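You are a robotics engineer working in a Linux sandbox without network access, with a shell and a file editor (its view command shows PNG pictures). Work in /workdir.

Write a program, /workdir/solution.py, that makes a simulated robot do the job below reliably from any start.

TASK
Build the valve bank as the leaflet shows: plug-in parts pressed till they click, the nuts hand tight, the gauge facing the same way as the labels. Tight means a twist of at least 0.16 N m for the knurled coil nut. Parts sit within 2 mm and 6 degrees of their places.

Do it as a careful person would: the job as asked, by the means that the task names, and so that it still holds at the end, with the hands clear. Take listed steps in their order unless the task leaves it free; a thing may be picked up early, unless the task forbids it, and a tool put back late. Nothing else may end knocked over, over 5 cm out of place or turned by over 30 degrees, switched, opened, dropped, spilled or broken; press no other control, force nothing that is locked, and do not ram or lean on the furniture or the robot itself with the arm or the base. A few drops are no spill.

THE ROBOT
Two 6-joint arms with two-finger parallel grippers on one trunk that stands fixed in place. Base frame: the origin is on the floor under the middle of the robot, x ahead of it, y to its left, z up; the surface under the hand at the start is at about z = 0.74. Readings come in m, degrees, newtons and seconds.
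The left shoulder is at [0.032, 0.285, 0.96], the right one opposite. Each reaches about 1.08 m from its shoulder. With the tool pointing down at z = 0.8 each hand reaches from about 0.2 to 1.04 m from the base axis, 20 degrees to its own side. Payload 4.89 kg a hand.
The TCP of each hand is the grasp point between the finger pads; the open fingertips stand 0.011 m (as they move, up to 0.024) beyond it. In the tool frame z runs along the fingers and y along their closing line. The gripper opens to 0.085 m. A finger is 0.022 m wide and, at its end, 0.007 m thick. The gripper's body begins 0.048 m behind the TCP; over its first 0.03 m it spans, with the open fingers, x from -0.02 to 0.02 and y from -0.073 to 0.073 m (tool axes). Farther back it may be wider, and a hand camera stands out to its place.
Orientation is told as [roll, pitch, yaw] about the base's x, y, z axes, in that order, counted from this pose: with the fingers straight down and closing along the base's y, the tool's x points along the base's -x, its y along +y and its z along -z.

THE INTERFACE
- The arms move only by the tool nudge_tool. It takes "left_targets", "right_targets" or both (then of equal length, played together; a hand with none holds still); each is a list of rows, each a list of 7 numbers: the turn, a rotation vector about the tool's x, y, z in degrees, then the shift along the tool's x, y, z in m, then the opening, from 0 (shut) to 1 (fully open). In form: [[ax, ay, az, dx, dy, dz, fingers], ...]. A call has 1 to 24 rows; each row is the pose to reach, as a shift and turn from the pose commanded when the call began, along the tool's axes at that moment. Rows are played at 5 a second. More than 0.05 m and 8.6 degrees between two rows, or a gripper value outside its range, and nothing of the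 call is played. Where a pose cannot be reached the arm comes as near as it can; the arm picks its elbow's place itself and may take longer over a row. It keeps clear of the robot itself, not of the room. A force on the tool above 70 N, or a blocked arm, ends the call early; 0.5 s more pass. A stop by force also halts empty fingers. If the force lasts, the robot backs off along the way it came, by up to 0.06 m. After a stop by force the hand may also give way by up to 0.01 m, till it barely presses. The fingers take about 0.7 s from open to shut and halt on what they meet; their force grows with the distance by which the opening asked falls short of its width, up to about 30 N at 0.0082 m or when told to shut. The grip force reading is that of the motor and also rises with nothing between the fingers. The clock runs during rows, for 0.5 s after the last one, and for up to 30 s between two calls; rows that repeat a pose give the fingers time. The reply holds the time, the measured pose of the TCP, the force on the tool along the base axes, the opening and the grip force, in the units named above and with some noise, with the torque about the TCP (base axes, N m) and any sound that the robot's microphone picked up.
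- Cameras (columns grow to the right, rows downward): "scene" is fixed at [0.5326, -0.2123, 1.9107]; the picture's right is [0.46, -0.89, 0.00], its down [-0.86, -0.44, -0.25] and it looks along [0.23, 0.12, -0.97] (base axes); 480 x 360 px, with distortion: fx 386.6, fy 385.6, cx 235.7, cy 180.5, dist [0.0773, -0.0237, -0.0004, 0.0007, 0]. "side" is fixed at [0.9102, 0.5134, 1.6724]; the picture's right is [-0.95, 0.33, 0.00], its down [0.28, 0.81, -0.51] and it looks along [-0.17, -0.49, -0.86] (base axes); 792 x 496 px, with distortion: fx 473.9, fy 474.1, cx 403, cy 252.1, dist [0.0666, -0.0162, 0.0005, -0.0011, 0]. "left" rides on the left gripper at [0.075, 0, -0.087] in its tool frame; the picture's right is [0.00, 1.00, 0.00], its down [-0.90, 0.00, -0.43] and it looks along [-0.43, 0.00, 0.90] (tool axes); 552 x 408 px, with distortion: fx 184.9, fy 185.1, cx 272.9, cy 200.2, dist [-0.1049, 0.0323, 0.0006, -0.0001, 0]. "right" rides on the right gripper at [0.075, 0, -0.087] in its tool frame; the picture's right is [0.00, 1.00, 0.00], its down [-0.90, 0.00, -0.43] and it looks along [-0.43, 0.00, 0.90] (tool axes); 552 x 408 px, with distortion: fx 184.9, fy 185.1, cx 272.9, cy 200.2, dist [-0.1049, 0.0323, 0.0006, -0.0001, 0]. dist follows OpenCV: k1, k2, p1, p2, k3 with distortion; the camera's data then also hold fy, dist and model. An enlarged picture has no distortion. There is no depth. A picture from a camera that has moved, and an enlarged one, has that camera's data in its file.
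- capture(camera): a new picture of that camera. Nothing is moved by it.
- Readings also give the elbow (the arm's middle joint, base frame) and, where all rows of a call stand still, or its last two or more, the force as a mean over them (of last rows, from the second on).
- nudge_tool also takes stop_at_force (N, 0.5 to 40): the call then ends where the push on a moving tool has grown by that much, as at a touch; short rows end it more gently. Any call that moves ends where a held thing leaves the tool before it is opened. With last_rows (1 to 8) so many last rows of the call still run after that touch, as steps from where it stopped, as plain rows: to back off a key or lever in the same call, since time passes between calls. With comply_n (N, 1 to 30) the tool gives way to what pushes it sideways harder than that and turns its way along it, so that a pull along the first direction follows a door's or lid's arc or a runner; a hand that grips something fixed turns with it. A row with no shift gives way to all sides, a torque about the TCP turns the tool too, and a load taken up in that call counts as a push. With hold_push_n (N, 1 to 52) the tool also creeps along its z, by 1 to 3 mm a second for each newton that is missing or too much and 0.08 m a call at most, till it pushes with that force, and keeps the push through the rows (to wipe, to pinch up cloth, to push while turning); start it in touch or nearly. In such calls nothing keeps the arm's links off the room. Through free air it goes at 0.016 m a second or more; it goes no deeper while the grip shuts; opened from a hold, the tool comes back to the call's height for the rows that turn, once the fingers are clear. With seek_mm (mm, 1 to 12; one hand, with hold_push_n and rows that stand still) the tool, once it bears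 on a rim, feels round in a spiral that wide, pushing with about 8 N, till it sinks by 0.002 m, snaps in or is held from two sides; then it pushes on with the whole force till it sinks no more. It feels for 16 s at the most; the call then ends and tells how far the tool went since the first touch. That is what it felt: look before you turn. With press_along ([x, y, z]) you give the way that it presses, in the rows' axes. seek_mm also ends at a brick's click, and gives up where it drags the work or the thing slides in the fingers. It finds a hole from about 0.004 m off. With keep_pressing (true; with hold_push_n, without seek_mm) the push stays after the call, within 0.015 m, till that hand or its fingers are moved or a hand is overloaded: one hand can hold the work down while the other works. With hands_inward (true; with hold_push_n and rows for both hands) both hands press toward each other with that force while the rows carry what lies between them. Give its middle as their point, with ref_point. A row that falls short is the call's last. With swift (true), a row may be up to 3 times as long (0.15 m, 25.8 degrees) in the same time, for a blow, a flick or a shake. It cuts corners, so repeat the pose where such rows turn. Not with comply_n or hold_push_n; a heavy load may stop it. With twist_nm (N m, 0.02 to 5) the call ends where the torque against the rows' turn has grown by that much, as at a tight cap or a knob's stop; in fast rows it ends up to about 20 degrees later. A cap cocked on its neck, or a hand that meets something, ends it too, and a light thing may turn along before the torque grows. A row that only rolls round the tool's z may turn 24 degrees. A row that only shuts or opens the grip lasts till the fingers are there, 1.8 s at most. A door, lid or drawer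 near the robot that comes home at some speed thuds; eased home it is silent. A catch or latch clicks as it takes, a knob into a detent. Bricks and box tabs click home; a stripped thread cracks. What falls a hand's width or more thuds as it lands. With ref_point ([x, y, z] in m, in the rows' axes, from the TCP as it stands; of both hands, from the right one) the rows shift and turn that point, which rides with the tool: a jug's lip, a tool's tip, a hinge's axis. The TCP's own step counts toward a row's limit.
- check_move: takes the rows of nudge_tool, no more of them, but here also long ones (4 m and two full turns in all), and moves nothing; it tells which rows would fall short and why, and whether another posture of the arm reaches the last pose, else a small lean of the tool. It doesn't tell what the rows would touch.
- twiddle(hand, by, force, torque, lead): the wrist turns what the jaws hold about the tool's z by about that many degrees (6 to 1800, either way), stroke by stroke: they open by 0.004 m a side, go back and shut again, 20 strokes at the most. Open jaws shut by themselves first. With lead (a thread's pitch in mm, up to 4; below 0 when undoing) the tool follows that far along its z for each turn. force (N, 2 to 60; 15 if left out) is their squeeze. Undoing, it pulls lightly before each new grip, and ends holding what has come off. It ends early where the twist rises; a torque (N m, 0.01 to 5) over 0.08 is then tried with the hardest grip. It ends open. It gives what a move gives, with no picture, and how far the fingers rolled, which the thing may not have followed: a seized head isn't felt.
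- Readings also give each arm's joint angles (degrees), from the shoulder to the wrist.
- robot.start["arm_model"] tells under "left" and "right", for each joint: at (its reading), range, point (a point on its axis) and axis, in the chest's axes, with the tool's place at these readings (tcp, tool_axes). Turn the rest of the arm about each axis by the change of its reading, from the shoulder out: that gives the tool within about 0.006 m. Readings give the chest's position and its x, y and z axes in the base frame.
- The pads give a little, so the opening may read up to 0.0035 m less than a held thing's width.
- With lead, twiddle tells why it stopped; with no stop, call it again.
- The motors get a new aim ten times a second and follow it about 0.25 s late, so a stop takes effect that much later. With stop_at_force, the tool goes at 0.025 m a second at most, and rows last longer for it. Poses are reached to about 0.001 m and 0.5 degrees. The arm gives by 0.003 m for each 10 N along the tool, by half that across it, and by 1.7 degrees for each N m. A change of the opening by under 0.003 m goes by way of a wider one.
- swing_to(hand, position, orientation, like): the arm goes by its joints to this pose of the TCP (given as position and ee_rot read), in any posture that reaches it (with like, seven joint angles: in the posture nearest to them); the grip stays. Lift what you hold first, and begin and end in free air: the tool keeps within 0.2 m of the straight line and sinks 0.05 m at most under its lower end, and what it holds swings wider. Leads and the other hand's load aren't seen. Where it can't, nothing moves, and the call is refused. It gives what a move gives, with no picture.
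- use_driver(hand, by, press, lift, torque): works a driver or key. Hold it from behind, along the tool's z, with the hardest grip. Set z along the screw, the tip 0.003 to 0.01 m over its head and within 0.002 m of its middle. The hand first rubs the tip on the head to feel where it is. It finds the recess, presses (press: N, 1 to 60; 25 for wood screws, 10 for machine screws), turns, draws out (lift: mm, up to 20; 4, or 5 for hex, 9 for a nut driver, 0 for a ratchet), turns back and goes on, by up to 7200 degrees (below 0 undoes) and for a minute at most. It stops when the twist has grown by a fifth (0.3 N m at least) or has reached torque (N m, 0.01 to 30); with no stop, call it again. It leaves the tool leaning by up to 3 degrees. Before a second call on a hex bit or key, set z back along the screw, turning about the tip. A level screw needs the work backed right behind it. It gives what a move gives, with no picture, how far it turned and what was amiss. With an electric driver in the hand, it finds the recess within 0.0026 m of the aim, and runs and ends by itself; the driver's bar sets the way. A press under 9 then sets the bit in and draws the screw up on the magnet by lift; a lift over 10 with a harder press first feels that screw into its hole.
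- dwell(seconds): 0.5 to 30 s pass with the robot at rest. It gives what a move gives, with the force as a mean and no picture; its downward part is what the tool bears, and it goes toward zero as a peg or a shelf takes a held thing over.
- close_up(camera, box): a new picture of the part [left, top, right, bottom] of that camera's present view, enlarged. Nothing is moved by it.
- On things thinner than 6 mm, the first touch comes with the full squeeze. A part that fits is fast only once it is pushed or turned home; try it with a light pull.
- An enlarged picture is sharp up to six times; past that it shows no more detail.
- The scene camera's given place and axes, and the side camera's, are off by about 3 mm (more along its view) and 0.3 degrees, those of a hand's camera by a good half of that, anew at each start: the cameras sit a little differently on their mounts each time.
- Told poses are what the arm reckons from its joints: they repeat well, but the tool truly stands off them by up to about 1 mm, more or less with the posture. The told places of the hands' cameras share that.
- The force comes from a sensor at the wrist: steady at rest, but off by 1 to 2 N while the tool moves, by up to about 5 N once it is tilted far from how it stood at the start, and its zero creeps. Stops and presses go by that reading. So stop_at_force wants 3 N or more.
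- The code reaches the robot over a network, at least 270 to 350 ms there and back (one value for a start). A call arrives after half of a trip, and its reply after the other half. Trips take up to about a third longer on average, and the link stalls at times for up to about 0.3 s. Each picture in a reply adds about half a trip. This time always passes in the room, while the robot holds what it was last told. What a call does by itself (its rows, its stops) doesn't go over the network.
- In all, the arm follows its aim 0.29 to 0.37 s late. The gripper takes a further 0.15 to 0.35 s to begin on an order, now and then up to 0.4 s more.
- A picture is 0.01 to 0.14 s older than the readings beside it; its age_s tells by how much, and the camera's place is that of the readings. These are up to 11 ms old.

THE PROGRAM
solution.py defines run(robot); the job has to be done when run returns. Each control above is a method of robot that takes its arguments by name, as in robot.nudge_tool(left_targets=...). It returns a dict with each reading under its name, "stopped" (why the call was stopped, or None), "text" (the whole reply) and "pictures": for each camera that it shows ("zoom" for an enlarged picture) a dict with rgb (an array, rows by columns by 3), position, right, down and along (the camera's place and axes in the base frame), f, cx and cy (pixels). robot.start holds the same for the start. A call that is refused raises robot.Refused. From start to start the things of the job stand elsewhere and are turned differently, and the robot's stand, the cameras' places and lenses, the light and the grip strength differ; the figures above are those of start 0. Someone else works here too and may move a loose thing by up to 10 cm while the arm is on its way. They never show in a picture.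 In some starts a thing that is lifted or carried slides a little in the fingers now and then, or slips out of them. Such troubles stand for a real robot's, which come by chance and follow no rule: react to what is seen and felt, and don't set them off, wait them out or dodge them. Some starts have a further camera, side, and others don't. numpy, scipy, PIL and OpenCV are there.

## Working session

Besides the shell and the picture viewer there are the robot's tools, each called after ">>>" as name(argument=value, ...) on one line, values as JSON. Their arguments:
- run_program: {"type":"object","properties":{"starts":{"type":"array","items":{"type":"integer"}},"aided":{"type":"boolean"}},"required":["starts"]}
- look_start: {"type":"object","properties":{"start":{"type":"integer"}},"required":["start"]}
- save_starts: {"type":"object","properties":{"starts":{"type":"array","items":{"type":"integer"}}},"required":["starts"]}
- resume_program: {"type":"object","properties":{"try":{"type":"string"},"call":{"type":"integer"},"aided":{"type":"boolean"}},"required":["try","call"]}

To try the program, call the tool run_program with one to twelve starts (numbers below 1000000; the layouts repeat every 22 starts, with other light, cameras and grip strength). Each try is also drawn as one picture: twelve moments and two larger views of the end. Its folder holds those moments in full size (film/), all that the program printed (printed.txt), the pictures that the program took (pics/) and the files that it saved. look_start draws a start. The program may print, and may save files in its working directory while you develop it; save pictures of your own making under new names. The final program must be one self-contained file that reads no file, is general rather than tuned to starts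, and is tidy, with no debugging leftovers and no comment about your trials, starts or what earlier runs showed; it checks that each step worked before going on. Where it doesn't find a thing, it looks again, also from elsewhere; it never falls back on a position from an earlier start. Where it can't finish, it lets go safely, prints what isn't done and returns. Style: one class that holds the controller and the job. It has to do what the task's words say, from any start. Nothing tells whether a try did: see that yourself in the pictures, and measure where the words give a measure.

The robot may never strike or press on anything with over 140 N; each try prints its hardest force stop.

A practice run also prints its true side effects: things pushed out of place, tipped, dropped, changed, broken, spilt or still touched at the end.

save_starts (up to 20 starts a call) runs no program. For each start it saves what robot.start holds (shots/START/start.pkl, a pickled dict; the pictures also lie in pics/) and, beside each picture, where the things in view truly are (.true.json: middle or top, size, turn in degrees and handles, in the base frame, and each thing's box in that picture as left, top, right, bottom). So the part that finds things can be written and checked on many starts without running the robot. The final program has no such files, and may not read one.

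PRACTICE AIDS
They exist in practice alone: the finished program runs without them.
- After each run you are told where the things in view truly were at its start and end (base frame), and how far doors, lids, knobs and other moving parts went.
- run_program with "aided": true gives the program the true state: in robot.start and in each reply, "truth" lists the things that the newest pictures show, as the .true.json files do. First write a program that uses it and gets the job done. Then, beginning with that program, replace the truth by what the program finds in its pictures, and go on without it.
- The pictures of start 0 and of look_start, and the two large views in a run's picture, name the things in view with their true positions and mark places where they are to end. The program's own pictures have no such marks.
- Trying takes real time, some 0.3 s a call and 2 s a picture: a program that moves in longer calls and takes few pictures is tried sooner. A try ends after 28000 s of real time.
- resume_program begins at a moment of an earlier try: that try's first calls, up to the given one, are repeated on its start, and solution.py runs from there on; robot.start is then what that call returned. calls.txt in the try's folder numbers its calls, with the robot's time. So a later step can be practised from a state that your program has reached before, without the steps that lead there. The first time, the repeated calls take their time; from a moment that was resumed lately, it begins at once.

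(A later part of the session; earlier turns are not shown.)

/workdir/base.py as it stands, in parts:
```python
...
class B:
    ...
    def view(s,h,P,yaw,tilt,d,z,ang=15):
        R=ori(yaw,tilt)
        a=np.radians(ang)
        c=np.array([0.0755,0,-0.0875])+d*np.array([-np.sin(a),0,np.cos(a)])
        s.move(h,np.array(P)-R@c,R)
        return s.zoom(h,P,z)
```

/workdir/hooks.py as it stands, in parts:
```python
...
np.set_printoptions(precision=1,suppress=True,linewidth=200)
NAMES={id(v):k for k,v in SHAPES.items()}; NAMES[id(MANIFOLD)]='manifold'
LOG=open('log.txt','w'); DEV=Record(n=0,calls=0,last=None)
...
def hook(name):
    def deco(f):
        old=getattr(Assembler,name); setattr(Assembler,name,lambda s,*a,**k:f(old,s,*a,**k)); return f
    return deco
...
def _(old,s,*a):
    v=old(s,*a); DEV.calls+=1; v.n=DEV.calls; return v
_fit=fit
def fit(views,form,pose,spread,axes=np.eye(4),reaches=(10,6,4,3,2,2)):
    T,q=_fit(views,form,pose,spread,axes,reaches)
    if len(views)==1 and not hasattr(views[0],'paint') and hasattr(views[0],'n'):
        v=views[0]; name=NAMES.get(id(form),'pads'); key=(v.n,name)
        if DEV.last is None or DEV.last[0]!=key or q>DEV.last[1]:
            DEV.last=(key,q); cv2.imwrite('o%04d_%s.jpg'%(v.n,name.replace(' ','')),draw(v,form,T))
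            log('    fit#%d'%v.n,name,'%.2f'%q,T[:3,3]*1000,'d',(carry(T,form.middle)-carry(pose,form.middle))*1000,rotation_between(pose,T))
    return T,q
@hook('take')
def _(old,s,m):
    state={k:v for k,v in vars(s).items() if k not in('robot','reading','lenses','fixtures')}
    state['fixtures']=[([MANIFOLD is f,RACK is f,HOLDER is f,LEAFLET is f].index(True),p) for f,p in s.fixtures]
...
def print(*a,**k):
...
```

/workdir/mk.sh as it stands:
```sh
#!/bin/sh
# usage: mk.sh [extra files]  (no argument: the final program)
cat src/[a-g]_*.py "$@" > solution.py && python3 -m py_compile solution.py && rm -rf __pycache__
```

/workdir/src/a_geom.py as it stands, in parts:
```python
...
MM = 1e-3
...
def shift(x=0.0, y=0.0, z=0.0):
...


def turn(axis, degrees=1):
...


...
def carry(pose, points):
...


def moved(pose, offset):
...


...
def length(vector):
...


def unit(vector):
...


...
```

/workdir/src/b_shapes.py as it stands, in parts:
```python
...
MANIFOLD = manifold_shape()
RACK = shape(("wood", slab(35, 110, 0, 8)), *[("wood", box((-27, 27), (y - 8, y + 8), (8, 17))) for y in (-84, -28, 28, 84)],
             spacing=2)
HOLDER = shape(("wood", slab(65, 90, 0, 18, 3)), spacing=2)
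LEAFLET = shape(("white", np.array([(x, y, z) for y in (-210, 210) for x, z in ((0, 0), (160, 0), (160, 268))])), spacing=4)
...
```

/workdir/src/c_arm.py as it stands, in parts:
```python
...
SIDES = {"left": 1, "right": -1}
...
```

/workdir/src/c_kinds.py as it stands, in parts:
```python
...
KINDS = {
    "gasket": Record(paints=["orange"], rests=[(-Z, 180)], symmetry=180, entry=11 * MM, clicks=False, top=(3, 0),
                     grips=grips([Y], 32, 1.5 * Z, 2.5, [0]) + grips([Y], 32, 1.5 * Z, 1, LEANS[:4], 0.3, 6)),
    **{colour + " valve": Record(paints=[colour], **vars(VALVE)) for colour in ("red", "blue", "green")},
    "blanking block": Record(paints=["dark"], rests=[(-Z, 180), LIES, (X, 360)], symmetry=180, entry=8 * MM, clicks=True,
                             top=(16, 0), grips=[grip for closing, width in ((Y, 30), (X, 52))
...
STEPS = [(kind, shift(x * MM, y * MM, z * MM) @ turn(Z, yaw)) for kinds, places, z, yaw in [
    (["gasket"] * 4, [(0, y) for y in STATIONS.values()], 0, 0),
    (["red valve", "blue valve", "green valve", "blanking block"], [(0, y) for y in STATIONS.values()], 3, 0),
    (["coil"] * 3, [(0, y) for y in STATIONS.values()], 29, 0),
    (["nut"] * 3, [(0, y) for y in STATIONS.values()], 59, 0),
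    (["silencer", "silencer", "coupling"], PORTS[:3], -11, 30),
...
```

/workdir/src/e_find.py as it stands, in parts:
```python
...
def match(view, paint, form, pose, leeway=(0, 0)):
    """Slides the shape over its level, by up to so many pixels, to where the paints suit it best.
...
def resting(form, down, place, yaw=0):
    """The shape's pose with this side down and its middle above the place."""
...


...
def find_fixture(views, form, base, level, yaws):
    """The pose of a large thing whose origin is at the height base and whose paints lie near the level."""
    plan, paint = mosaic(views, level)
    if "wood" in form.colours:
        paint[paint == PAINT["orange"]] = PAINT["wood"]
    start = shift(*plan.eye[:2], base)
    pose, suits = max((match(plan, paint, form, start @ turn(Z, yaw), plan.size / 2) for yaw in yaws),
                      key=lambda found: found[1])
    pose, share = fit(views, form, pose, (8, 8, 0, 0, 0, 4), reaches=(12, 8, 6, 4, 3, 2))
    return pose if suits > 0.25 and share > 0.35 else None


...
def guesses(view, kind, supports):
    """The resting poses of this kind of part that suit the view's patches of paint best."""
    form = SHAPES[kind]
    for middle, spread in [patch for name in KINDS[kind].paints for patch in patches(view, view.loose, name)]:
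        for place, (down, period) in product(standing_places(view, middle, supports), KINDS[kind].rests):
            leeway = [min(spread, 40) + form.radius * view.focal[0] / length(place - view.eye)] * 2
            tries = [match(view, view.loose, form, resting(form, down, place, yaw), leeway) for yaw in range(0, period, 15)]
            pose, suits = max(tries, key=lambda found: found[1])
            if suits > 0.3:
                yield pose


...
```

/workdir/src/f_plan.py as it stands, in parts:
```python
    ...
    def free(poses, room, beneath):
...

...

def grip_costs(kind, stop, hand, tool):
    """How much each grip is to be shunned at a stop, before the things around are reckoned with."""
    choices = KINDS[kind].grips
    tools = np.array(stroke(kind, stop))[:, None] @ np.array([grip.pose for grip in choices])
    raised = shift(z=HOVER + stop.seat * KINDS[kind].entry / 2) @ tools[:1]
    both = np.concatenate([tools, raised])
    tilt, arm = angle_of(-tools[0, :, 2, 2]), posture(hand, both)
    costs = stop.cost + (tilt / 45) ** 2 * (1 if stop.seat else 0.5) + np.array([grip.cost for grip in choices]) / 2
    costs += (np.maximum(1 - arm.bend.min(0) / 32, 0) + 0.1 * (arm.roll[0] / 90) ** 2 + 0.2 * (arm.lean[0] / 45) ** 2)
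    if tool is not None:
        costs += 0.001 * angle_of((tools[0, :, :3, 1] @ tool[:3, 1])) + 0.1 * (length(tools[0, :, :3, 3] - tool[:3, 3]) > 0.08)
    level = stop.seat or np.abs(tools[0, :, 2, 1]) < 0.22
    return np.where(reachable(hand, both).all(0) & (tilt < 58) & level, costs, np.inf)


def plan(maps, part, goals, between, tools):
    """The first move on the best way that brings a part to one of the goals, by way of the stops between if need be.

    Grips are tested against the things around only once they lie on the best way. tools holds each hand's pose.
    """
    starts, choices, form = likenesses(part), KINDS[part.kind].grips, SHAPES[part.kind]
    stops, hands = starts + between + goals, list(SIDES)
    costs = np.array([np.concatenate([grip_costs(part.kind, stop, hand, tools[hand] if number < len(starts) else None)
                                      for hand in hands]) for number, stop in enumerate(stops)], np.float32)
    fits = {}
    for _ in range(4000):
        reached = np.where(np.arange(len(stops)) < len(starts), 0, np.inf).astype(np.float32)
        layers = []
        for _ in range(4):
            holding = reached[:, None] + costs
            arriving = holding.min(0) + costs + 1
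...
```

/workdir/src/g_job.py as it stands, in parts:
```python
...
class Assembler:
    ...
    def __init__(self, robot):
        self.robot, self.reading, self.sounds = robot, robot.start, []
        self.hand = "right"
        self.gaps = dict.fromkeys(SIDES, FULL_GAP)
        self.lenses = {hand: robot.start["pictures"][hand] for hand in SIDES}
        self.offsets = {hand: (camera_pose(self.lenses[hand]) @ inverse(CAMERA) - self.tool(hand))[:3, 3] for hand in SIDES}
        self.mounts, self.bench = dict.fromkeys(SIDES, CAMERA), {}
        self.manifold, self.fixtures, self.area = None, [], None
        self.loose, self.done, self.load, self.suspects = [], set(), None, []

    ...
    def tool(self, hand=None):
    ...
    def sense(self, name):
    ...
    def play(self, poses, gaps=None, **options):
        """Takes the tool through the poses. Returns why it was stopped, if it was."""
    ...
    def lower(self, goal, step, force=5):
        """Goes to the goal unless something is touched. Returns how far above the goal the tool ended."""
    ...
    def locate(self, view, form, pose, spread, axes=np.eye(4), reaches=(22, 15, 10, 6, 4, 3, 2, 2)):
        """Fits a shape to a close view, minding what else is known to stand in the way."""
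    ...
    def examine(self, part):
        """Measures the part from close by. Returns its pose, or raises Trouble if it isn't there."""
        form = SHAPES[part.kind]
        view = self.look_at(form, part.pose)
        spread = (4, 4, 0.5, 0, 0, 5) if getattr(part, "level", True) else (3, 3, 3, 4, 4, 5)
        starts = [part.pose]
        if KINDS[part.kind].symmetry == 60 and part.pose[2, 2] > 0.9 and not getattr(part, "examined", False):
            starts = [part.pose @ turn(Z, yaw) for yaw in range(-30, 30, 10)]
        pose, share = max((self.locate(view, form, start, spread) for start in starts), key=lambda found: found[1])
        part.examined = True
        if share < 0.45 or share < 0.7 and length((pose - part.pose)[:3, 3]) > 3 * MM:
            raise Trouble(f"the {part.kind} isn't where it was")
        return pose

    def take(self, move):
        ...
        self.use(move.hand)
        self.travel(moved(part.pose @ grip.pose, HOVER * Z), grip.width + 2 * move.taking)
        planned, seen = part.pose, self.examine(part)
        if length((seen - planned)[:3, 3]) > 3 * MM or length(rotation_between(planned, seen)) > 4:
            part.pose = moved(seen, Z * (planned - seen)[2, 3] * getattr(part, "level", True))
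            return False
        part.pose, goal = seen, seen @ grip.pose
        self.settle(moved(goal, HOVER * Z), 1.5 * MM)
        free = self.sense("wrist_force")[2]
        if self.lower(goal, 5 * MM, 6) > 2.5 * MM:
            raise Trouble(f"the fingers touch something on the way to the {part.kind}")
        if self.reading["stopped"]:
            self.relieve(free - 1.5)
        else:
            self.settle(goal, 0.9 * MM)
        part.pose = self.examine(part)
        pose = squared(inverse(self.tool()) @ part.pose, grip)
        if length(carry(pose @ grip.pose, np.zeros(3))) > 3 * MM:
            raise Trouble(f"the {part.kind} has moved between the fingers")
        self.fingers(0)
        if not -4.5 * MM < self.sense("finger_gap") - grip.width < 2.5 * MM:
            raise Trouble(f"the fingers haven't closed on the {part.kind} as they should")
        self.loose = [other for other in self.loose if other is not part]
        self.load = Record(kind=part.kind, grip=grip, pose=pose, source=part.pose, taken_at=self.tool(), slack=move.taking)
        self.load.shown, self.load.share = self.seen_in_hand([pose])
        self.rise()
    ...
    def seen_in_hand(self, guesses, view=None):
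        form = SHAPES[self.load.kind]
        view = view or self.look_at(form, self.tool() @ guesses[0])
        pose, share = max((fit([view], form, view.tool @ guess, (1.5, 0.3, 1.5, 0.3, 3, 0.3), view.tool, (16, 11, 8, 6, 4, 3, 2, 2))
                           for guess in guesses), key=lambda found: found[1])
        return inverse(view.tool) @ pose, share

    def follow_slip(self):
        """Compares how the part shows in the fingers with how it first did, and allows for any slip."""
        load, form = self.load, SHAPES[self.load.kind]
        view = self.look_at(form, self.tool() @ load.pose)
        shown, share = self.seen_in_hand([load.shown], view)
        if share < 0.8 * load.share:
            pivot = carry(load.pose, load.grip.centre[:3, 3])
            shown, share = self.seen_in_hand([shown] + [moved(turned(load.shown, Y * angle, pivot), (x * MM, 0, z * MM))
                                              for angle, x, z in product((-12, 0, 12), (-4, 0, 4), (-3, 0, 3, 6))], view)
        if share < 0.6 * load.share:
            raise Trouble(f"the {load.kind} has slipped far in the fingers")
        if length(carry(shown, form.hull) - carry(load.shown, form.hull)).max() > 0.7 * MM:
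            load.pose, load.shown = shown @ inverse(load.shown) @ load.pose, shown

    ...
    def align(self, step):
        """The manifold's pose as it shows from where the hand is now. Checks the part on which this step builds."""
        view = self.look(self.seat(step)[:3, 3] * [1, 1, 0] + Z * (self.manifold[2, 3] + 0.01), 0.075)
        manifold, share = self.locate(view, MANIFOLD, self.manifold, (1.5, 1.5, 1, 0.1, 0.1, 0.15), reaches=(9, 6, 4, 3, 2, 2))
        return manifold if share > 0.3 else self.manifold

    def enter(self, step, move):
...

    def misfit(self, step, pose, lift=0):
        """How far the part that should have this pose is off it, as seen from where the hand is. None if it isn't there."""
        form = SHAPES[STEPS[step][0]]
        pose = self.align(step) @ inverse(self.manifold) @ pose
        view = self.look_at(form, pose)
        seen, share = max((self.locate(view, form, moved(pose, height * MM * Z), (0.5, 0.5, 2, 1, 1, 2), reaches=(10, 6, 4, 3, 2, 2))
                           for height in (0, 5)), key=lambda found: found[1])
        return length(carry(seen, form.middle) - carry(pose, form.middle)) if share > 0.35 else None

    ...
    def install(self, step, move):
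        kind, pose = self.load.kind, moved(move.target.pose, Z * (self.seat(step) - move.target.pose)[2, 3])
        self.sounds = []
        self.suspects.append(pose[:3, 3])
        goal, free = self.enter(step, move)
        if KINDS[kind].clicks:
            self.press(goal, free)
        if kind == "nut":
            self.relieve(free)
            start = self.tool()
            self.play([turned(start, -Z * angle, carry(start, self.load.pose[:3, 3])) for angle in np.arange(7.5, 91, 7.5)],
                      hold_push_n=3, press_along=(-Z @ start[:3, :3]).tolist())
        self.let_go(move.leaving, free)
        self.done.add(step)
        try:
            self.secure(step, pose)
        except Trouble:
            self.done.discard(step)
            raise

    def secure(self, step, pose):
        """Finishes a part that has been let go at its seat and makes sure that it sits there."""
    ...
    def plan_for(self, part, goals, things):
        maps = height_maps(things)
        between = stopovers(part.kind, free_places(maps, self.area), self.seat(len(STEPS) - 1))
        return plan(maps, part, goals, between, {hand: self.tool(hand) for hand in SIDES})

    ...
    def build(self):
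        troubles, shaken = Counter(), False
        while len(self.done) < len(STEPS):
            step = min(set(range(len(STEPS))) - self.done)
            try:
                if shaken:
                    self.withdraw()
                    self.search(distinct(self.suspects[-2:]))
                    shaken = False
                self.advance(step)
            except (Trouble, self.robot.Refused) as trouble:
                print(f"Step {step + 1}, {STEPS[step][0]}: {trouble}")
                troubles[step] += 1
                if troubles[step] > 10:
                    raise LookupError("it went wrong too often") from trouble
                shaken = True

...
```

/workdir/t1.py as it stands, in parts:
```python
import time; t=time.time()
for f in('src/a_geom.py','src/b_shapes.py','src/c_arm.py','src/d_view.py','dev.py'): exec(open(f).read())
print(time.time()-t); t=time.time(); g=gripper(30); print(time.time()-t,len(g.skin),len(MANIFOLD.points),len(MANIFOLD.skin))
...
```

View /workdir/v.png

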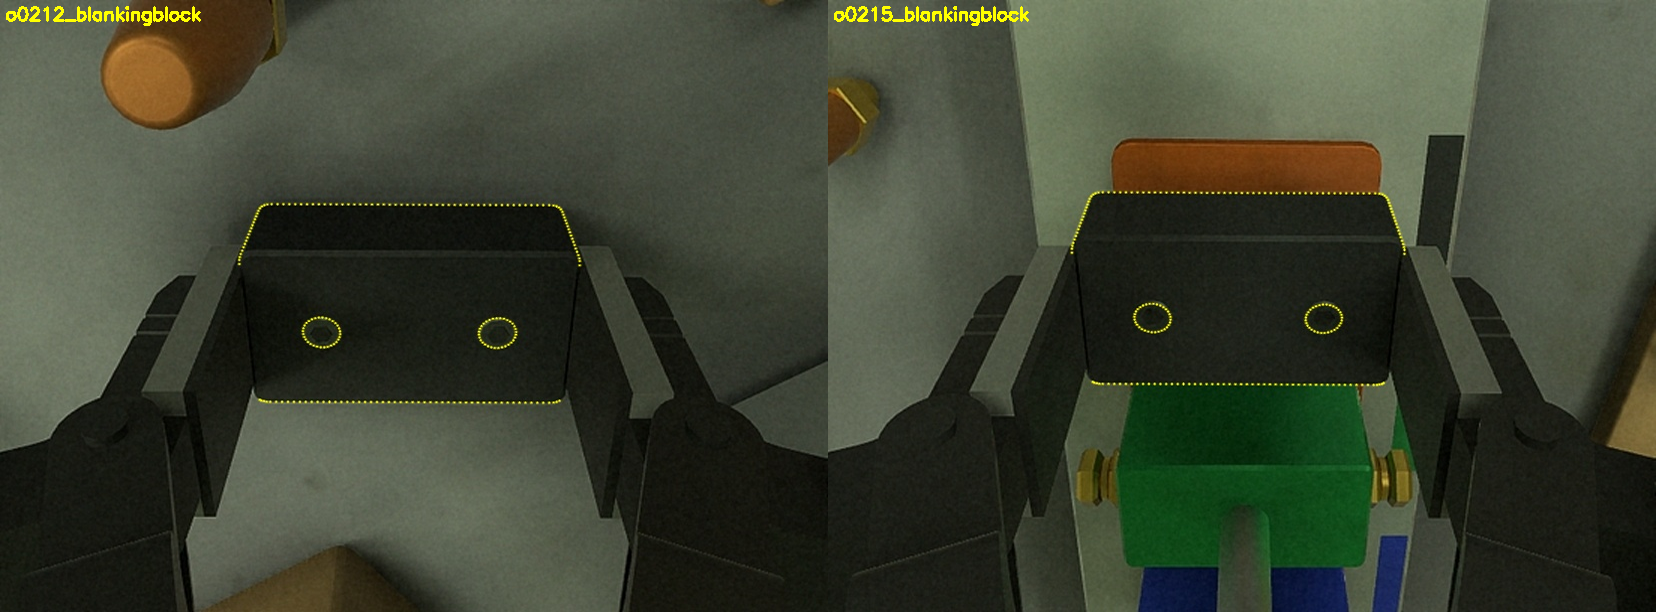

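```bash
cd /workdir && cp -r src old/src_015 && python3 - <<'E'
import re
def sub(path, a, b):
    s=open(path).read()
    assert s.count(a)==1,(path,a,s.count(a))
    open(path,'w').write(s.replace(a,b))
G='src/g_job.py'
sub(G,'''        manifold, share = self.locate(view, MANIFOLD, self.manifold, (1.5, 1.5, 1, 0.1, 0.1, 0.15), reaches=(9, 6, 4, 3, 2, 2))
        return manifold if share > 0.3 else self.manifold
''','''        manifold, share = best_of(self.locate(view, MANIFOLD, self.manifold @ shift(x * MM, y * MM), (1, 1, 1, 0.1, 0.1, 0.15),
                                              reaches=(4, 3, 2, 2)) for x, y in ((0, 0), (-1, -1), (-1, 1), (1, -1), (1, 1)))
        return manifold if share > 0.6 else self.manifold

    def feel_down(self, goal, step, free, home):
        """Lowers the held part, giving way to what guides it sideways, till it is home or gets no farther.

        Returns the goal as it has been shifted and the height above it.
        """
        above = before = np.inf
        while above > home and not before - above < MM:
            before, above = above, self.lower(goal, step, 4)
            if self.reading["stopped"]:
                goal = moved(goal, ((self.tool() - goal)[:3, 3] + 0.15 * MM * (self.sense("wrist_force") - free)) * [1, 1, 0])
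        return goal, above
''')
sub(G,'''            free = self.sense("wrist_force")[2]
            above = self.lower(moved(goal, -MM * Z * (kind != "gasket")), 3 * MM if kind == "coil" else 1.2 * MM, 4) - MM
            if above > entry - 1.5 * MM and attempt and kind != "gasket":
                down = (-Z @ self.tool()[:3, :3]).tolist()
                self.play([self.tool()] * 3, hold_push_n=8, seek_mm=4, press_along=down)
                above = (self.tool() - goal)[2, 3]
                goal = moved(self.tool(), -above * Z)
            if above < (entry - 1.5 * MM if KINDS[kind].clicks or kind == "nut" else 2 * MM):
                return goal, free
''','''            free = self.sense("wrist_force")
            home = entry - 1.5 * MM if KINDS[kind].clicks or kind == "nut" else 2.5 * MM
            goal, above = self.feel_down(goal, 3 * MM if kind == "coil" else 1.2 * MM, free, home)
            if above > home and attempt and kind != "gasket":
                self.play([self.tool()] * 3, hold_push_n=8, seek_mm=4, press_along=(-Z @ goal[:3, :3]).tolist())
                above = (self.tool() - goal)[2, 3]
                goal = moved(self.tool(), -above * Z)
            if above < home:
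                return goal, free[2]
''')
sub(G,'''        if length(carry(shown, form.hull) - carry(load.shown, form.hull)).max() > 0.7 * MM:
''','''        now, first = (unit(carry(view.tool @ pose, form.hull) - view.eye) for pose in (shown, load.shown))
        if length(now - first).mean() > 0.004:
''')
sub(G,'''        pose, share = max((self.locate(view, form, start, spread) for start in starts), key=lambda found: found[1])
''','''        pose, share = best_of(self.locate(view, form, start, spread) for start in starts)
''')
sub(G,'''        pose, share = max((fit([view], form, view.tool @ guess, (1.5, 0.3, 1.5, 0.3, 3, 0.3), view.tool, (16, 11, 8, 6, 4, 3, 2, 2))
                           for guess in guesses), key=lambda found: found[1])
''','''        pose, share = best_of(fit([view], form, view.tool @ guess, (1.5, 0.3, 1.5, 0.3, 3, 0.3), view.tool, (16, 11, 8, 6, 4, 3, 2, 2))
                              for guess in guesses)
''')
sub(G,'''        seen, share = max((self.locate(view, form, moved(pose, height * MM * Z), (0.5, 0.5, 2, 1, 1, 2), reaches=(10, 6, 4, 3, 2, 2))
                           for height in (0, 5)), key=lambda found: found[1])
''','''        seen, share = best_of(self.locate(view, form, moved(pose, height * MM * Z), (0.5, 0.5, 2, 1, 1, 2), reaches=(10, 6, 4, 3, 2, 2))
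                              for height in (0, 5))
''')
sub(G,'def misfit(self, step, pose, lift=0):','def misfit(self, step, pose):')
sub(G,'self.loose, self.done, self.load, self.suspects = [], set(), None, []','self.loose, self.done, self.load, self.suspects, self.failures = [], set(), None, [], []')
sub(G,'return plan(maps, part, goals, between, {hand: self.tool(hand) for hand in SIDES})','return plan(maps, part, goals, between, {hand: self.tool(hand) for hand in SIDES}, self.failures)')
sub(G,'''                troubles[step] += 1
''','''                troubles[step] += 1
                self.failures.append((self.hand, self.tool()))
''')
sub(G,'''        self.done.add(step)
        try:
            self.secure(step, pose)
        except Trouble:
            self.done.discard(step)
            raise
''','''        self.done.add(step)
        try:
            self.secure(step, pose)
        except Trouble:
            self.done.discard(step)
            raise
        self.failures = []
''')
sub('src/d_view.py','''def fit(views,''','''def best_of(fits):
    """Of (pose, merit) pairs, the one with the highest merit."""
    return max(fits, key=lambda found: found[1])


def fit(views,''')
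F='src/f_plan.py'
sub(F,'def grip_costs(kind, stop, hand, tool):','def grip_costs(kind, stop, hand, tool, failures):')
sub(F,'''    level = stop.seat or''','''    for pose in (pose for other, pose in failures if other == hand):
        alike = (tools[0, :, :3, :3] * pose[:3, :3]).sum((1, 2)) > 1 + 2 * np.cos(np.radians(18))
        costs += 0.35 * alike * (length(tools[0, :, :2, 3] - pose[:2, 3]) < 0.04)
    level = stop.seat or''')
sub(F,'def plan(maps, part, goals, between, tools):','def plan(maps, part, goals, between, tools, failures=()):')
sub(F,'tools[hand] if number < len(starts) else None)','tools[hand] if number < len(starts) else None, failures)')
sub(F,"tools holds each hand's pose.\n","tools holds each hand's pose,\n    failures the hands and tool poses with which something has gone wrong.\n")
E_='src/e_find.py'
sub(E_,'''    pose, suits = max((match(plan, paint, form, start @ turn(Z, yaw), plan.size / 2) for yaw in yaws),
                      key=lambda found: found[1])
''','''    pose, suits = best_of(match(plan, paint, form, start @ turn(Z, yaw), plan.size / 2) for yaw in yaws)
''')
sub(E_,'''            tries = [match(view, view.loose, form, resting(form, down, place, yaw), leeway) for yaw in range(0, period, 15)]
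            pose, suits = max(tries, key=lambda found: found[1])
''','''            pose, suits = best_of(match(view, view.loose, form, resting(form, down, place, yaw), leeway)
                                  for yaw in range(0, period, 15))
''')
H='hooks.py'
sub(H,'''        v=views[0]; name=NAMES.get(id(form),'pads'); key=(v.n,name)
''','''        v=views[0]; name=NAMES.get(id(form),'pads'); key=(v.n,name)
        if DEV.last is None or DEV.last[0]!=key:
            import sys
            f=sys._getframe(1); who=[]
            while f: who.append(f.f_code.co_name); f=f.f_back
            pickle.dump(dict(n=v.n,name=name,pose=v.pose,tool=v.tool,focal=v.focal,centre=v.centre,gap=v.gap,hand=v.hand,who=[w for w in who if w[0] not in '_<'][:5],
                blockers=[(NAMES.get(id(f),'gripper'),p) for f,p in v.blockers],start=pose,spread=spread,axes=axes,reaches=reaches,got=T,share=q),FITLOG); FITLOG.flush()
''')
sub(H,"v.n=DEV.calls; return v","v.n=DEV.calls; v.gap=s.sense('finger_gap'); return v")
sub(H,"NAMES[id(MANIFOLD)]='manifold'","NAMES.update({id(MANIFOLD):'manifold',id(RACK):'rack',id(HOLDER):'holder',id(LEAFLET):'leaflet'}); FITLOG=open('fits.pkl','wb')")
open(H,'a').write('''
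@hook('advance')
def _(old,s,step):
    DEV.tries=getattr(DEV,'tries',Counter())
    if len(s.failures)>=4:
        print('SKIP',step+1); s.failures=[]; s.done.add(step); DEV.skipped=True
        part=[p for p in s.loose if p.kind==STEPS[step][0]]
        return
    return old(s,step)
''')
E
grep -n "max((" src/*.py; ./mk.sh hooks.py && echo ok; ls runs/015_start13/pics | sed -n 9,16p; head -12 runs/015_start13/calls.txt
```

```text
ok
004_zoom.json
004_zoom.png
005_zoom.json
005_zoom.png
007_zoom.json
007_zoom.png
008_zoom.json
008_zoom.png
1 3.6 s nudge_tool
2 6.6 s nudge_tool
3 7.0 s close_up
4 7.4 s close_up
5 10.5 s nudge_tool
6 10.9 s close_up
7 11.3 s close_up
8 14.8 s nudge_tool
9 15.2 s close_up
10 15.7 s close_up
11 19.0 s nudge_tool
12 19.3 s close_up
```

>>> run_program(starts=[13,0,3,5,12,21])

```text
start 13: the program ran to its end; ended at 1824 s after 901 calls; force stops 1, the hardest at 72 N; side effects: none; picture: runs/016_start13/film.png
truly, at the start (base frame, m): valve gasket middle [0.721, -0.093, 0.758], turned -96.0 degrees; valve gasket middle [0.715, -0.148, 0.758], turned -96.0 degrees; valve gasket middle [0.709, -0.204, 0.758], turned -96.0 degrees; valve gasket middle [0.703, -0.26, 0.758], turned -96.0 degrees; solenoid coil middle [0.928, 0.282, 0.755], turned 99.0 degrees; solenoid coil middle [0.871, 0.089, 0.755], turned 27.0 degrees; solenoid coil middle [0.719, 0.26, 0.755], turned 12.0 degrees; plug-in valve middle [0.858, 0.191, 0.773], turned -58.0 degrees; plug-in valve middle [0.641, -0.009, 0.773], turned 177.0 degrees; plug-in valve middle [0.774, 0.103, 0.773], turned -164.0 degrees; knurled coil nut middle [0.698, 0.073, 0.746], turned 129.0 degrees; knurled coil nut middle [0.779, 0.187, 0.746],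 turned 178.0 degrees; knurled coil nut middle [0.615, -0.212, 0.746], turned -100.0 degrees; blanking block middle [0.747, -0.359, 0.748], turned 145.0 degrees; manifold gauge middle [0.712, -0.481, 0.751], turned 2.0 degrees; supply coupling middle [0.688, -0.617, 0.758], turned -72.0 degrees
truly, at the end (base frame, m): valve gasket middle [0.854, -0.247, 0.77], turned -137.0 degrees; valve gasket middle [0.854, -0.189, 0.769], turned -137.0 degrees; valve gasket middle [0.849, -0.141, 0.769], turned -90.0 degrees; valve gasket middle [0.85, -0.083, 0.77], turned -91.0 degrees; solenoid coil middle [0.85, -0.084, 0.812], turned 65.0 degrees; solenoid coil middle [0.85, -0.199, 0.812], turned 28.0 degrees; solenoid coil middle [0.85, -0.141, 0.812], turned -2.0 degrees; plug-in valve middle [0.85, -0.083, 0.805], turned -91.0 degrees; plug-in valve middle [0.85, -0.141, 0.804], turned 90.0 degrees; plug-in valve middle [0.85, -0.199, 0.804], turned 90.0 degrees; knurled coil nut middle [0.85, -0.084, 0.833], turned 95.0 degrees; knurled coil nut middle [0.851, -0.088, 0.845], turned 29.0 degrees; knurled coil nut middle [0.873, -0.112, 0.774], turned -45.0 degrees; blanking block middle [0.85, -0.257, 0.779], turned -90.0 degrees; manifold gauge middle [0.871, -0.024, 0.789], turned -91.0 degrees; supply coupling middle [0.826, -0.024, 0.775], turned -91.0 degrees
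Step 3, gasket: the gasket has slipped out of the fingers
Step 3, gasket: the gasket doesn't go in
Step 3, gasket: the gasket doesn't go in
Step 3, gasket: the gasket doesn't go in
SKIP 3
Step 4, gasket: the gasket has slipped out of the fingers
Step 4, gasket: the hands can't get at the gasket
Step 4, gasket: the hands can't get at the gasket
Step 4, gasket: the hands can't get at the gasket
SKIP 4
Step 12, nut: the nut doesn't sit in its place
Step 12, nut: the nut doesn't sit in its place
Step 12, nut: the nut doesn't go in
Step 13, nut: the hands can't get at the nut
Step 13, nut: the hands can't get at the nut
Step 13, nut: the hands can't get at the nut
Step 13, nut: the hands can't get at the nut
SKIP 13
Step 14, nut: the hands can't get at the nut
Step 14, nut: the hands can't get at the nut
Step 14, nut: the hands can't get at the nut
Step 14, nut: the hands can't get at the nut
SKIP 14
The valve bank is built.

start 0: the program ran to its end; ended at 1642 s after 754 calls; force stops 0; side effects: none; picture: runs/016_start0/film.png
truly, at the start (base frame, m): valve gasket middle [0.719, -0.131, 0.758], turned -95.0 degrees; valve gasket middle [0.714, -0.186, 0.758], turned -95.0 degrees; valve gasket middle [0.709, -0.242, 0.758], turned -95.0 degrees; valve gasket middle [0.704, -0.298, 0.758], turned -95.0 degrees; solenoid coil middle [0.782, 0.269, 0.755], turned 180.0 degrees; solenoid coil middle [0.841, 0.357, 0.755], turned -130.0 degrees; solenoid coil middle [0.696, 0.315, 0.755], turned -6.0 degrees; plug-in valve middle [1.053, 0.109, 0.773], turned 73.0 degrees; plug-in valve middle [0.762, 0.157, 0.773], turned -112.0 degrees; plug-in valve middle [0.91, 0.114, 0.773], turned -29.0 degrees; knurled coil nut middle [0.693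, 0.196, 0.746], turned 97.0 degrees; knurled coil nut middle [0.724, -0.013, 0.746], turned 51.0 degrees; knurled coil nut middle [0.632, 0.094, 0.746], turned 91.0 degrees; blanking block middle [0.952, -0.097, 0.748], turned 97.0 degrees; manifold gauge middle [0.707, -0.507, 0.751], turned -107.0 degrees; supply coupling middle [0.706, -0.367, 0.758], turned 118.0 degrees
truly, at the end (base frame, m): valve gasket middle [0.849, -0.199, 0.77], turned -90.0 degrees; valve gasket middle [0.85, -0.141, 0.769], turned -90.0 degrees; valve gasket middle [0.85, -0.083, 0.769], turned -90.0 degrees; valve gasket middle [0.703, -0.312, 0.756], turned -95.0 degrees; solenoid coil middle [0.85, -0.141, 0.812], turned 162.0 degrees; solenoid coil middle [0.85, -0.199, 0.812], turned -101.0 degrees; solenoid coil middle [0.85, -0.083, 0.812], turned -37.0 degrees; plug-in valve middle [0.85, -0.083, 0.804], turned 90.0 degrees; plug-in valve middle [0.85, -0.141, 0.804], turned -90.0 degrees; plug-in valve middle [0.85, -0.199, 0.804], turned -90.0 degrees; knurled coil nut middle [0.85, -0.199, 0.833], turned 79.0 degrees; knurled coil nut middle [0.85, -0.141, 0.833], turned 61.0 degrees; knurled coil nut middle [0.85, -0.083, 0.833], turned 58.0 degrees; blanking block middle [0.85, -0.257, 0.779], turned -90.0 degrees; manifold gauge middle [0.871, -0.024, 0.789], turned -90.0 degrees; supply coupling middle [0.826, -0.024, 0.775], turned 90.0 degrees
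Step 1, gasket: the fingers haven't closed on the gasket as they should
Step 2, gasket: the gasket isn't where it was
Step 3, gasket: the gasket isn't where it was
Step 4, gasket: the gasket isn't where it was
Step 4, gasket: the gasket isn't where it was
Step 4, gasket: the gasket isn't where it was
Step 4, gasket: the gasket isn't where it was
SKIP 4
The valve bank is built.

start 3: the program ran to its end; ended at 1681 s after 736 calls; force stops 0; side effects: none; picture: runs/016_start3/film.png
truly, at the start (base frame, m): valve gasket middle [0.751, -0.046, 0.758], turned -82.0 degrees; valve gasket middle [0.759, -0.101, 0.758], turned -82.0 degrees; valve gasket middle [0.766, -0.157, 0.758], turned -82.0 degrees; valve gasket middle [0.774, -0.212, 0.758], turned -82.0 degrees; solenoid coil middle [0.788, 0.225, 0.755], turned -2.0 degrees; solenoid coil middle [0.902, 0.269, 0.755], turned -74.0 degrees; solenoid coil middle [0.817, 0.106, 0.755], turned 101.0 degrees; plug-in valve middle [1.021, -0.107, 0.773], turned 168.0 degrees; plug-in valve middle [0.676, 0.327, 0.773], turned -4.0 degrees; plug-in valve middle [1.003, 0.139, 0.773], turned -92.0 degrees; knurled coil nut middle [0.98, 0.34, 0.746], turned 178.0 degrees; knurled coil nut middle [0.699, 0.105, 0.746], turned -45.0 degrees; knurled coil nut middle [0.673, 0.033, 0.746], turned 13.0 degrees; blanking block middle [0.746, -0.429, 0.748], turned -92.0 degrees; manifold gauge middle [0.714, -0.406, 0.757], turned -139.0 degrees; supply coupling middle [0.783, -0.485, 0.758], turned 47.0 degrees
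truly, at the end (base frame, m): valve gasket middle [0.9, -0.207, 0.77], turned -90.0 degrees; valve gasket middle [0.9, -0.15, 0.77], turned -90.0 degrees; valve gasket middle [0.9, -0.034, 0.769], turned -91.0 degrees; valve gasket middle [0.9, -0.092, 0.77], turned -90.0 degrees; solenoid coil middle [0.899, -0.091, 0.812], turned 25.0 degrees; solenoid coil middle [0.9, -0.149, 0.812], turned -44.0 degrees; solenoid coil middle [0.9, -0.033, 0.812], turned 120.0 degrees; plug-in valve middle [0.9, -0.033, 0.804], turned 89.0 degrees; plug-in valve middle [0.899, -0.091, 0.804], turned -90.0 degrees; plug-in valve middle [0.899, -0.149, 0.804], turned -91.0 degrees; knurled coil nut middle [0.9, -0.149, 0.833], turned -168.0 degrees; knurled coil nut middle [0.9, -0.033, 0.833], turned -32.0 degrees; knurled coil nut middle [0.899, -0.091, 0.833], turned 40.0 degrees; blanking block middle [0.746, -0.429, 0.748], turned -92.0 degrees; manifold gauge middle [0.714, -0.406, 0.757], turned -139.0 degrees; supply coupling middle [0.876, 0.026, 0.776], turned 31.0 degrees
Step 8, blanking block: the hands can't get at the blanking block
Step 8, blanking block: the hands can't get at the blanking block
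Step 8, blanking block: the hands can't get at the blanking block
Step 8, blanking block: the hands can't get at the blanking block
SKIP 8
Step 18, gauge: the hands can't get at the gauge
Step 18, gauge: the fingers touch something on the way to the gauge
Step 18, gauge: the gauge isn't where it was
Step 18, gauge: the fingers touch something on the way to the gauge
SKIP 18
The valve bank is built.

start 5: the program ran to its end; ended at 3201 s after 1414 calls; force stops 0; side effects: none; picture: runs/016_start5/film.png
truly, at the start (base frame, m): valve gasket middle [0.708, 0.017, 0.758], turned -89.0 degrees; valve gasket middle [0.709, -0.039, 0.758], turned -89.0 degrees; valve gasket middle [0.71, -0.095, 0.758], turned -89.0 degrees; valve gasket middle [0.712, -0.151, 0.758], turned -89.0 degrees; solenoid coil middle [0.963, 0.125, 0.755], turned 32.0 degrees; solenoid coil middle [0.633, 0.368, 0.755], turned -40.0 degrees; solenoid coil middle [0.628, 0.059, 0.755], turned 80.0 degrees; plug-in valve middle [0.714, 0.365, 0.773], turned -60.0 degrees; plug-in valve middle [0.902, 0.402, 0.773], turned -26.0 degrees; plug-in valve middle [0.835, 0.245, 0.773], turned 161.0 degrees; knurled coil nut middle [0.731, 0.122, 0.746], turned -30.0 degrees; knurled coil nut middle [0.785, 0.17, 0.746], turned -67.0 degrees; knurled coil nut middle [0.942, 0.186, 0.746], turned -161.0 degrees; blanking block middle [0.693, -0.44, 0.748], turned -16.0 degrees; manifold gauge middle [0.955, -0.255, 0.751], turned 131.0 degrees; supply coupling middle [0.768, -0.209, 0.758], turned -46.0 degrees
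truly, at the end (base frame, m): valve gasket middle [0.85, -0.208, 0.77], turned -90.0 degrees; valve gasket middle [0.85, -0.149, 0.769], turned -90.0 degrees; valve gasket middle [0.85, -0.092, 0.77], turned -90.0 degrees; valve gasket middle [0.849, -0.033, 0.77], turned -91.0 degrees; solenoid coil middle [0.85, -0.149, 0.812], turned 30.0 degrees; solenoid coil middle [0.85, -0.091, 0.812], turned -85.0 degrees; solenoid coil middle [0.85, -0.033, 0.812], turned 33.0 degrees; plug-in valve middle [0.85, -0.033, 0.805], turned -91.0 degrees; plug-in valve middle [0.85, -0.091, 0.804], turned -91.0 degrees; plug-in valve middle [0.85, -0.15, 0.804], turned 90.0 degrees; knurled coil nut middle [0.85, -0.033, 0.833], turned -19.0 degrees; knurled coil nut middle [0.851, -0.038, 0.845], turned 169.0 degrees; knurled coil nut middle [0.85, -0.091, 0.833], turned -163.0 degrees; blanking block middle [0.85, -0.207, 0.779], turned 90.0 degrees; manifold gauge middle [0.871, 0.026, 0.789], turned -90.0 degrees; supply coupling middle [0.826, 0.026, 0.775], turned -91.0 degrees
Step 8, blanking block: the blanking block has slipped out of the fingers
Step 12, nut: the nut doesn't sit in its place
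Step 12, nut: the nut has slipped out of the fingers
Step 12, nut: the nut doesn't go in
Step 13, nut: the nut doesn't sit in its place
Step 13, nut: the hands can't get at the nut
Step 13, nut: the hands can't get at the nut
Step 13, nut: the hands can't get at the nut
SKIP 13
Step 14, nut: the hands can't get at the nut
Step 14, nut: the hands can't get at the nut
Step 14, nut: the hands can't get at the nut
Step 14, nut: the hands can't get at the nut
SKIP 14
Step 16, silencer: the silencer has slipped out of the fingers
Step 17, coupling: the coupling doesn't sit in its place
Step 17, coupling: the coupling isn't where it was
Step 17, coupling: the coupling isn't where it was
Step 17, coupling: the coupling isn't where it was
SKIP 17
The valve bank is built.

start 12: the program ran to its end; ended at 884 s after 459 calls; force stops 0; side effects: none; picture: runs/016_start12/film.png
truly, at the start (base frame, m): valve gasket middle [0.711, -0.101, 0.758], turned -92.0 degrees; valve gasket middle [0.709, -0.157, 0.758], turned -92.0 degrees; valve gasket middle [0.707, -0.213, 0.758], turned -92.0 degrees; valve gasket middle [0.706, -0.269, 0.758], turned -92.0 degrees; solenoid coil middle [0.647, 0.291, 0.755], turned -109.0 degrees; solenoid coil middle [0.953, -0.106, 0.755], turned 69.0 degrees; solenoid coil middle [0.67, 0.01, 0.755], turned -5.0 degrees; plug-in valve middle [0.989, 0.029, 0.773], turned 79.0 degrees; plug-in valve middle [0.767, 0.328, 0.773], turned 141.0 degrees; plug-in valve middle [1.055, 0.179, 0.773], turned -78.0 degrees; knurled coil nut middle [0.746, -0.04, 0.746], turned -83.0 degrees; knurled coil nut middle [0.63, -0.266, 0.746], turned 143.0 degrees; knurled coil nut middle [0.701, 0.097, 0.746], turned 164.0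 degrees; blanking block middle [0.66, -0.539, 0.748], turned -1.0 degrees; manifold gauge middle [0.775, -0.64, 0.751], turned 77.0 degrees; supply coupling middle [0.743, -0.332, 0.758], turned -150.0 degrees
truly, at the end (base frame, m): valve gasket middle [0.85, -0.257, 0.77], turned -90.0 degrees; valve gasket middle [0.85, -0.2, 0.769], turned -90.0 degrees; valve gasket middle [0.85, -0.141, 0.769], turned -90.0 degrees; valve gasket middle [0.85, -0.084, 0.77], turned -90.0 degrees; solenoid coil middle [0.85, -0.141, 0.812], turned -94.0 degrees; solenoid coil middle [0.85, -0.199, 0.812], turned 57.0 degrees; solenoid coil middle [0.849, -0.027, 0.784], turned 2.0 degrees; plug-in valve middle [0.849, -0.036, 0.785], turned -90.0 degrees; plug-in valve middle [0.85, -0.142, 0.804], turned 90.0 degrees; plug-in valve middle [0.85, -0.199, 0.804], turned -90.0 degrees; knurled coil nut middle [0.85, -0.084, 0.809], turned 142.0 degrees; knurled coil nut middle [0.85, -0.084, 0.797], turned 66.0 degrees; knurled coil nut middle [0.85, -0.084, 0.785], turned 62.0 degrees; blanking block middle [0.85, -0.257, 0.779], turned 90.0 degrees; manifold gauge middle [0.775, -0.64, 0.751], turned 77.0 degrees; supply coupling middle [0.743, -0.332, 0.758], turned -150.0 degrees
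Step 12, nut: the nut isn't between the fingers
Step 12, nut: the nut isn't between the fingers
Step 12, nut: the nut isn't between the fingers
Stopped: no nut is to be seen
Not done: nut, nut, nut, silencer, silencer, coupling, gauge

start 21: the program ran to its end; ended at 1925 s after 812 calls; force stops 0; side effects: none; picture: runs/016_start21/film.png
truly, at the start (base frame, m): valve gasket middle [0.682, -0.108, 0.758], turned -94.0 degrees; valve gasket middle [0.678, -0.164, 0.758], turned -94.0 degrees; valve gasket middle [0.674, -0.22, 0.758], turned -94.0 degrees; valve gasket middle [0.67, -0.276, 0.758], turned -94.0 degrees; solenoid coil middle [0.842, 0.206, 0.755], turned -172.0 degrees; solenoid coil middle [0.634, 0.002, 0.755], turned 146.0 degrees; solenoid coil middle [0.939, 0.308, 0.755], turned 94.0 degrees; plug-in valve middle [0.961, 0.046, 0.773], turned -17.0 degrees; plug-in valve middle [0.626, 0.209, 0.773], turned -29.0 degrees; plug-in valve middle [0.988, -0.11, 0.773], turned 33.0 degrees; knurled coil nut middle [0.728, -0.002, 0.746], turned 143.0 degrees; knurled coil nut middle [0.687, 0.348, 0.746], turned -112.0 degrees; knurled coil nut middle [0.702, 0.131, 0.746], turned -22.0 degrees; blanking block middle [0.994, -0.497, 0.748], turned 26.0 degrees; manifold gauge middle [0.973, -0.233, 0.751], turned 171.0 degrees; supply coupling middle [0.676, -0.503, 0.758], turned -65.0 degrees
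truly, at the end (base frame, m): valve gasket middle [0.85, -0.257, 0.77], turned -90.0 degrees; valve gasket middle [0.849, -0.2, 0.77], turned -90.0 degrees; valve gasket middle [0.85, -0.141, 0.769], turned -90.0 degrees; valve gasket middle [0.851, -0.084, 0.769], turned -90.0 degrees; solenoid coil middle [0.85, -0.199, 0.812], turned -173.0 degrees; solenoid coil middle [0.85, -0.083, 0.812], turned 101.0 degrees; solenoid coil middle [0.85, -0.141, 0.812], turned 64.0 degrees; plug-in valve middle [0.85, -0.083, 0.804], turned -91.0 degrees; plug-in valve middle [0.85, -0.141, 0.804], turned -91.0 degrees; plug-in valve middle [0.85, -0.199, 0.804], turned 89.0 degrees; knurled coil nut middle [0.85, -0.141, 0.833], turned 160.0 degrees; knurled coil nut middle [0.85, -0.199, 0.833], turned -157.0 degrees; knurled coil nut middle [0.85, -0.083, 0.833], turned -50.0 degrees; blanking block middle [0.85, -0.257, 0.779], turned 90.0 degrees; manifold gauge middle [0.973, -0.233, 0.751], turned 171.0 degrees; supply coupling middle [0.676, -0.503, 0.758], turned -65.0 degrees
Step 13, nut: the nut doesn't sit in its place
Step 13, nut: the nut doesn't go in
Step 13, nut: the nut doesn't go in
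Step 13, nut: the nut doesn't go in
SKIP 13
Step 14, nut: the nut doesn't sit in its place
Stopped: no nut is to be seen
Not done: nut, silencer, silencer, coupling, gauge
```

```bash
cd /workdir; grep -n "TAKE\|MISFIT\|SLIP\|TROUBLE" runs/016_start12/log.txt | cut -c1-170
```

```text
25:TAKE after #33 gasket right [ 705.  -269.1  757. ] -> [849.3 -83.2 770. ] seat tilt 0>0 w32 slack 6.0 6.0 cost 1.40 1
54:MISFIT gasket 0.4 []
55:TAKE after #51 gasket right [ 706.4 -212.9  757. ] -> [ 849.2 -141.2  770. ] seat tilt 0>0 w32 slack 6.0 6.0 cost 1.40 1
84:MISFIT gasket 0.6 []
85:TAKE after #69 gasket right [ 708.1 -157.1  757. ] -> [ 849.1 -199.2  770. ] seat tilt 0>0 w32 slack 6.0 6.0 cost 1.40 1
112:MISFIT gasket 0.2 []
113:TAKE after #86 gasket right [ 710.2 -101.4  757. ] -> [ 848.9 -257.2  770. ] seat tilt 0>0 w32 slack 6.0 6.0 cost 1.41 1
141:MISFIT gasket 0.4 []
142:TAKE after #102 red valve left [987.9  28.7 740. ] -> [849.3 -83.2 771. ] seat tilt 28>28 w30 slack 6.0 6.0 cost 1.80 1
177:MISFIT red valve 0.7 ['snap']
178:TAKE after #133 blue valve left [767.4 327.2 740. ] -> [ 849.2 -141.2  771. ] seat tilt 28>28 w30 slack 6.0 5.0 cost 2.00 1
210:MISFIT blue valve 0.7 ['snap']
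211:TAKE after #162 green valve left [1055.   178.9  740. ] -> [ 849.1 -199.2  771. ] seat tilt 36>36 w30 slack 6.0 5.0 cost 2.67 1
246:MISFIT green valve 0.8 ['snap']
247:TAKE after #194 blanking block right [ 660.  -538.9  740. ] -> [ 848.9 -257.2  771. ] seat tilt 0>0 w52 slack 5.0 5.0 cost 1.50 1
278:MISFIT blanking block 0.5 ['snap']
279:TAKE after #220 coil right [670.1  10.  740. ] -> [849.3 -83.2 797. ] seat tilt 0>0 w32 slack 6.0 6.0 cost 1.14 1
299:MISFIT coil 0.6 []
300:TAKE after #238 coil right [647.3 290.5 740. ] -> [ 849.2 -141.2  797. ] seat tilt 12>12 w32 slack 6.0 6.0 cost 1.23 1
325:MISFIT coil 0.3 []
326:TAKE after #257 coil right [ 952. -106.  740.] -> [ 849.1 -199.2  797. ] seat tilt 12>12 w32 slack 6.0 6.0 cost 1.36 1
352:MISFIT coil 0.2 []
353:TAKE after #277 nut right [701.5  96.9 740. ] -> [849.3 -83.2 835. ] seat tilt 0>0 w26 slack 6.0 6.0 cost 1.10 1
378:SLIP nut [0.2 0.  1.1] [-0.   0.2  0. ]
394:TROUBLE #310 Step 12, nut: the nut isn't between the fingers
404:TAKE after #319 nut right [ 629.2 -265.7  740. ] -> [849.3 -83.2 835. ] seat tilt 0>0 w26 slack 6.0 6.0 cost 1.10 1
436:TROUBLE #347 Step 12, nut: the nut isn't between the fingers
444:TAKE after #354 nut right [744.6 -40.2 740. ] -> [849.3 -83.2 835. ] seat tilt 0>0 w26 slack 6.0 6.0 cost 1.18 1
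472:TROUBLE #378 Step 12, nut: the nut isn't between the fingers
524:TROUBLE #458 Stopped: no nut is to be seen
527:TROUBLE #459 Not done: nut, nut, nut, silencer, silencer, coupling, gauge
```

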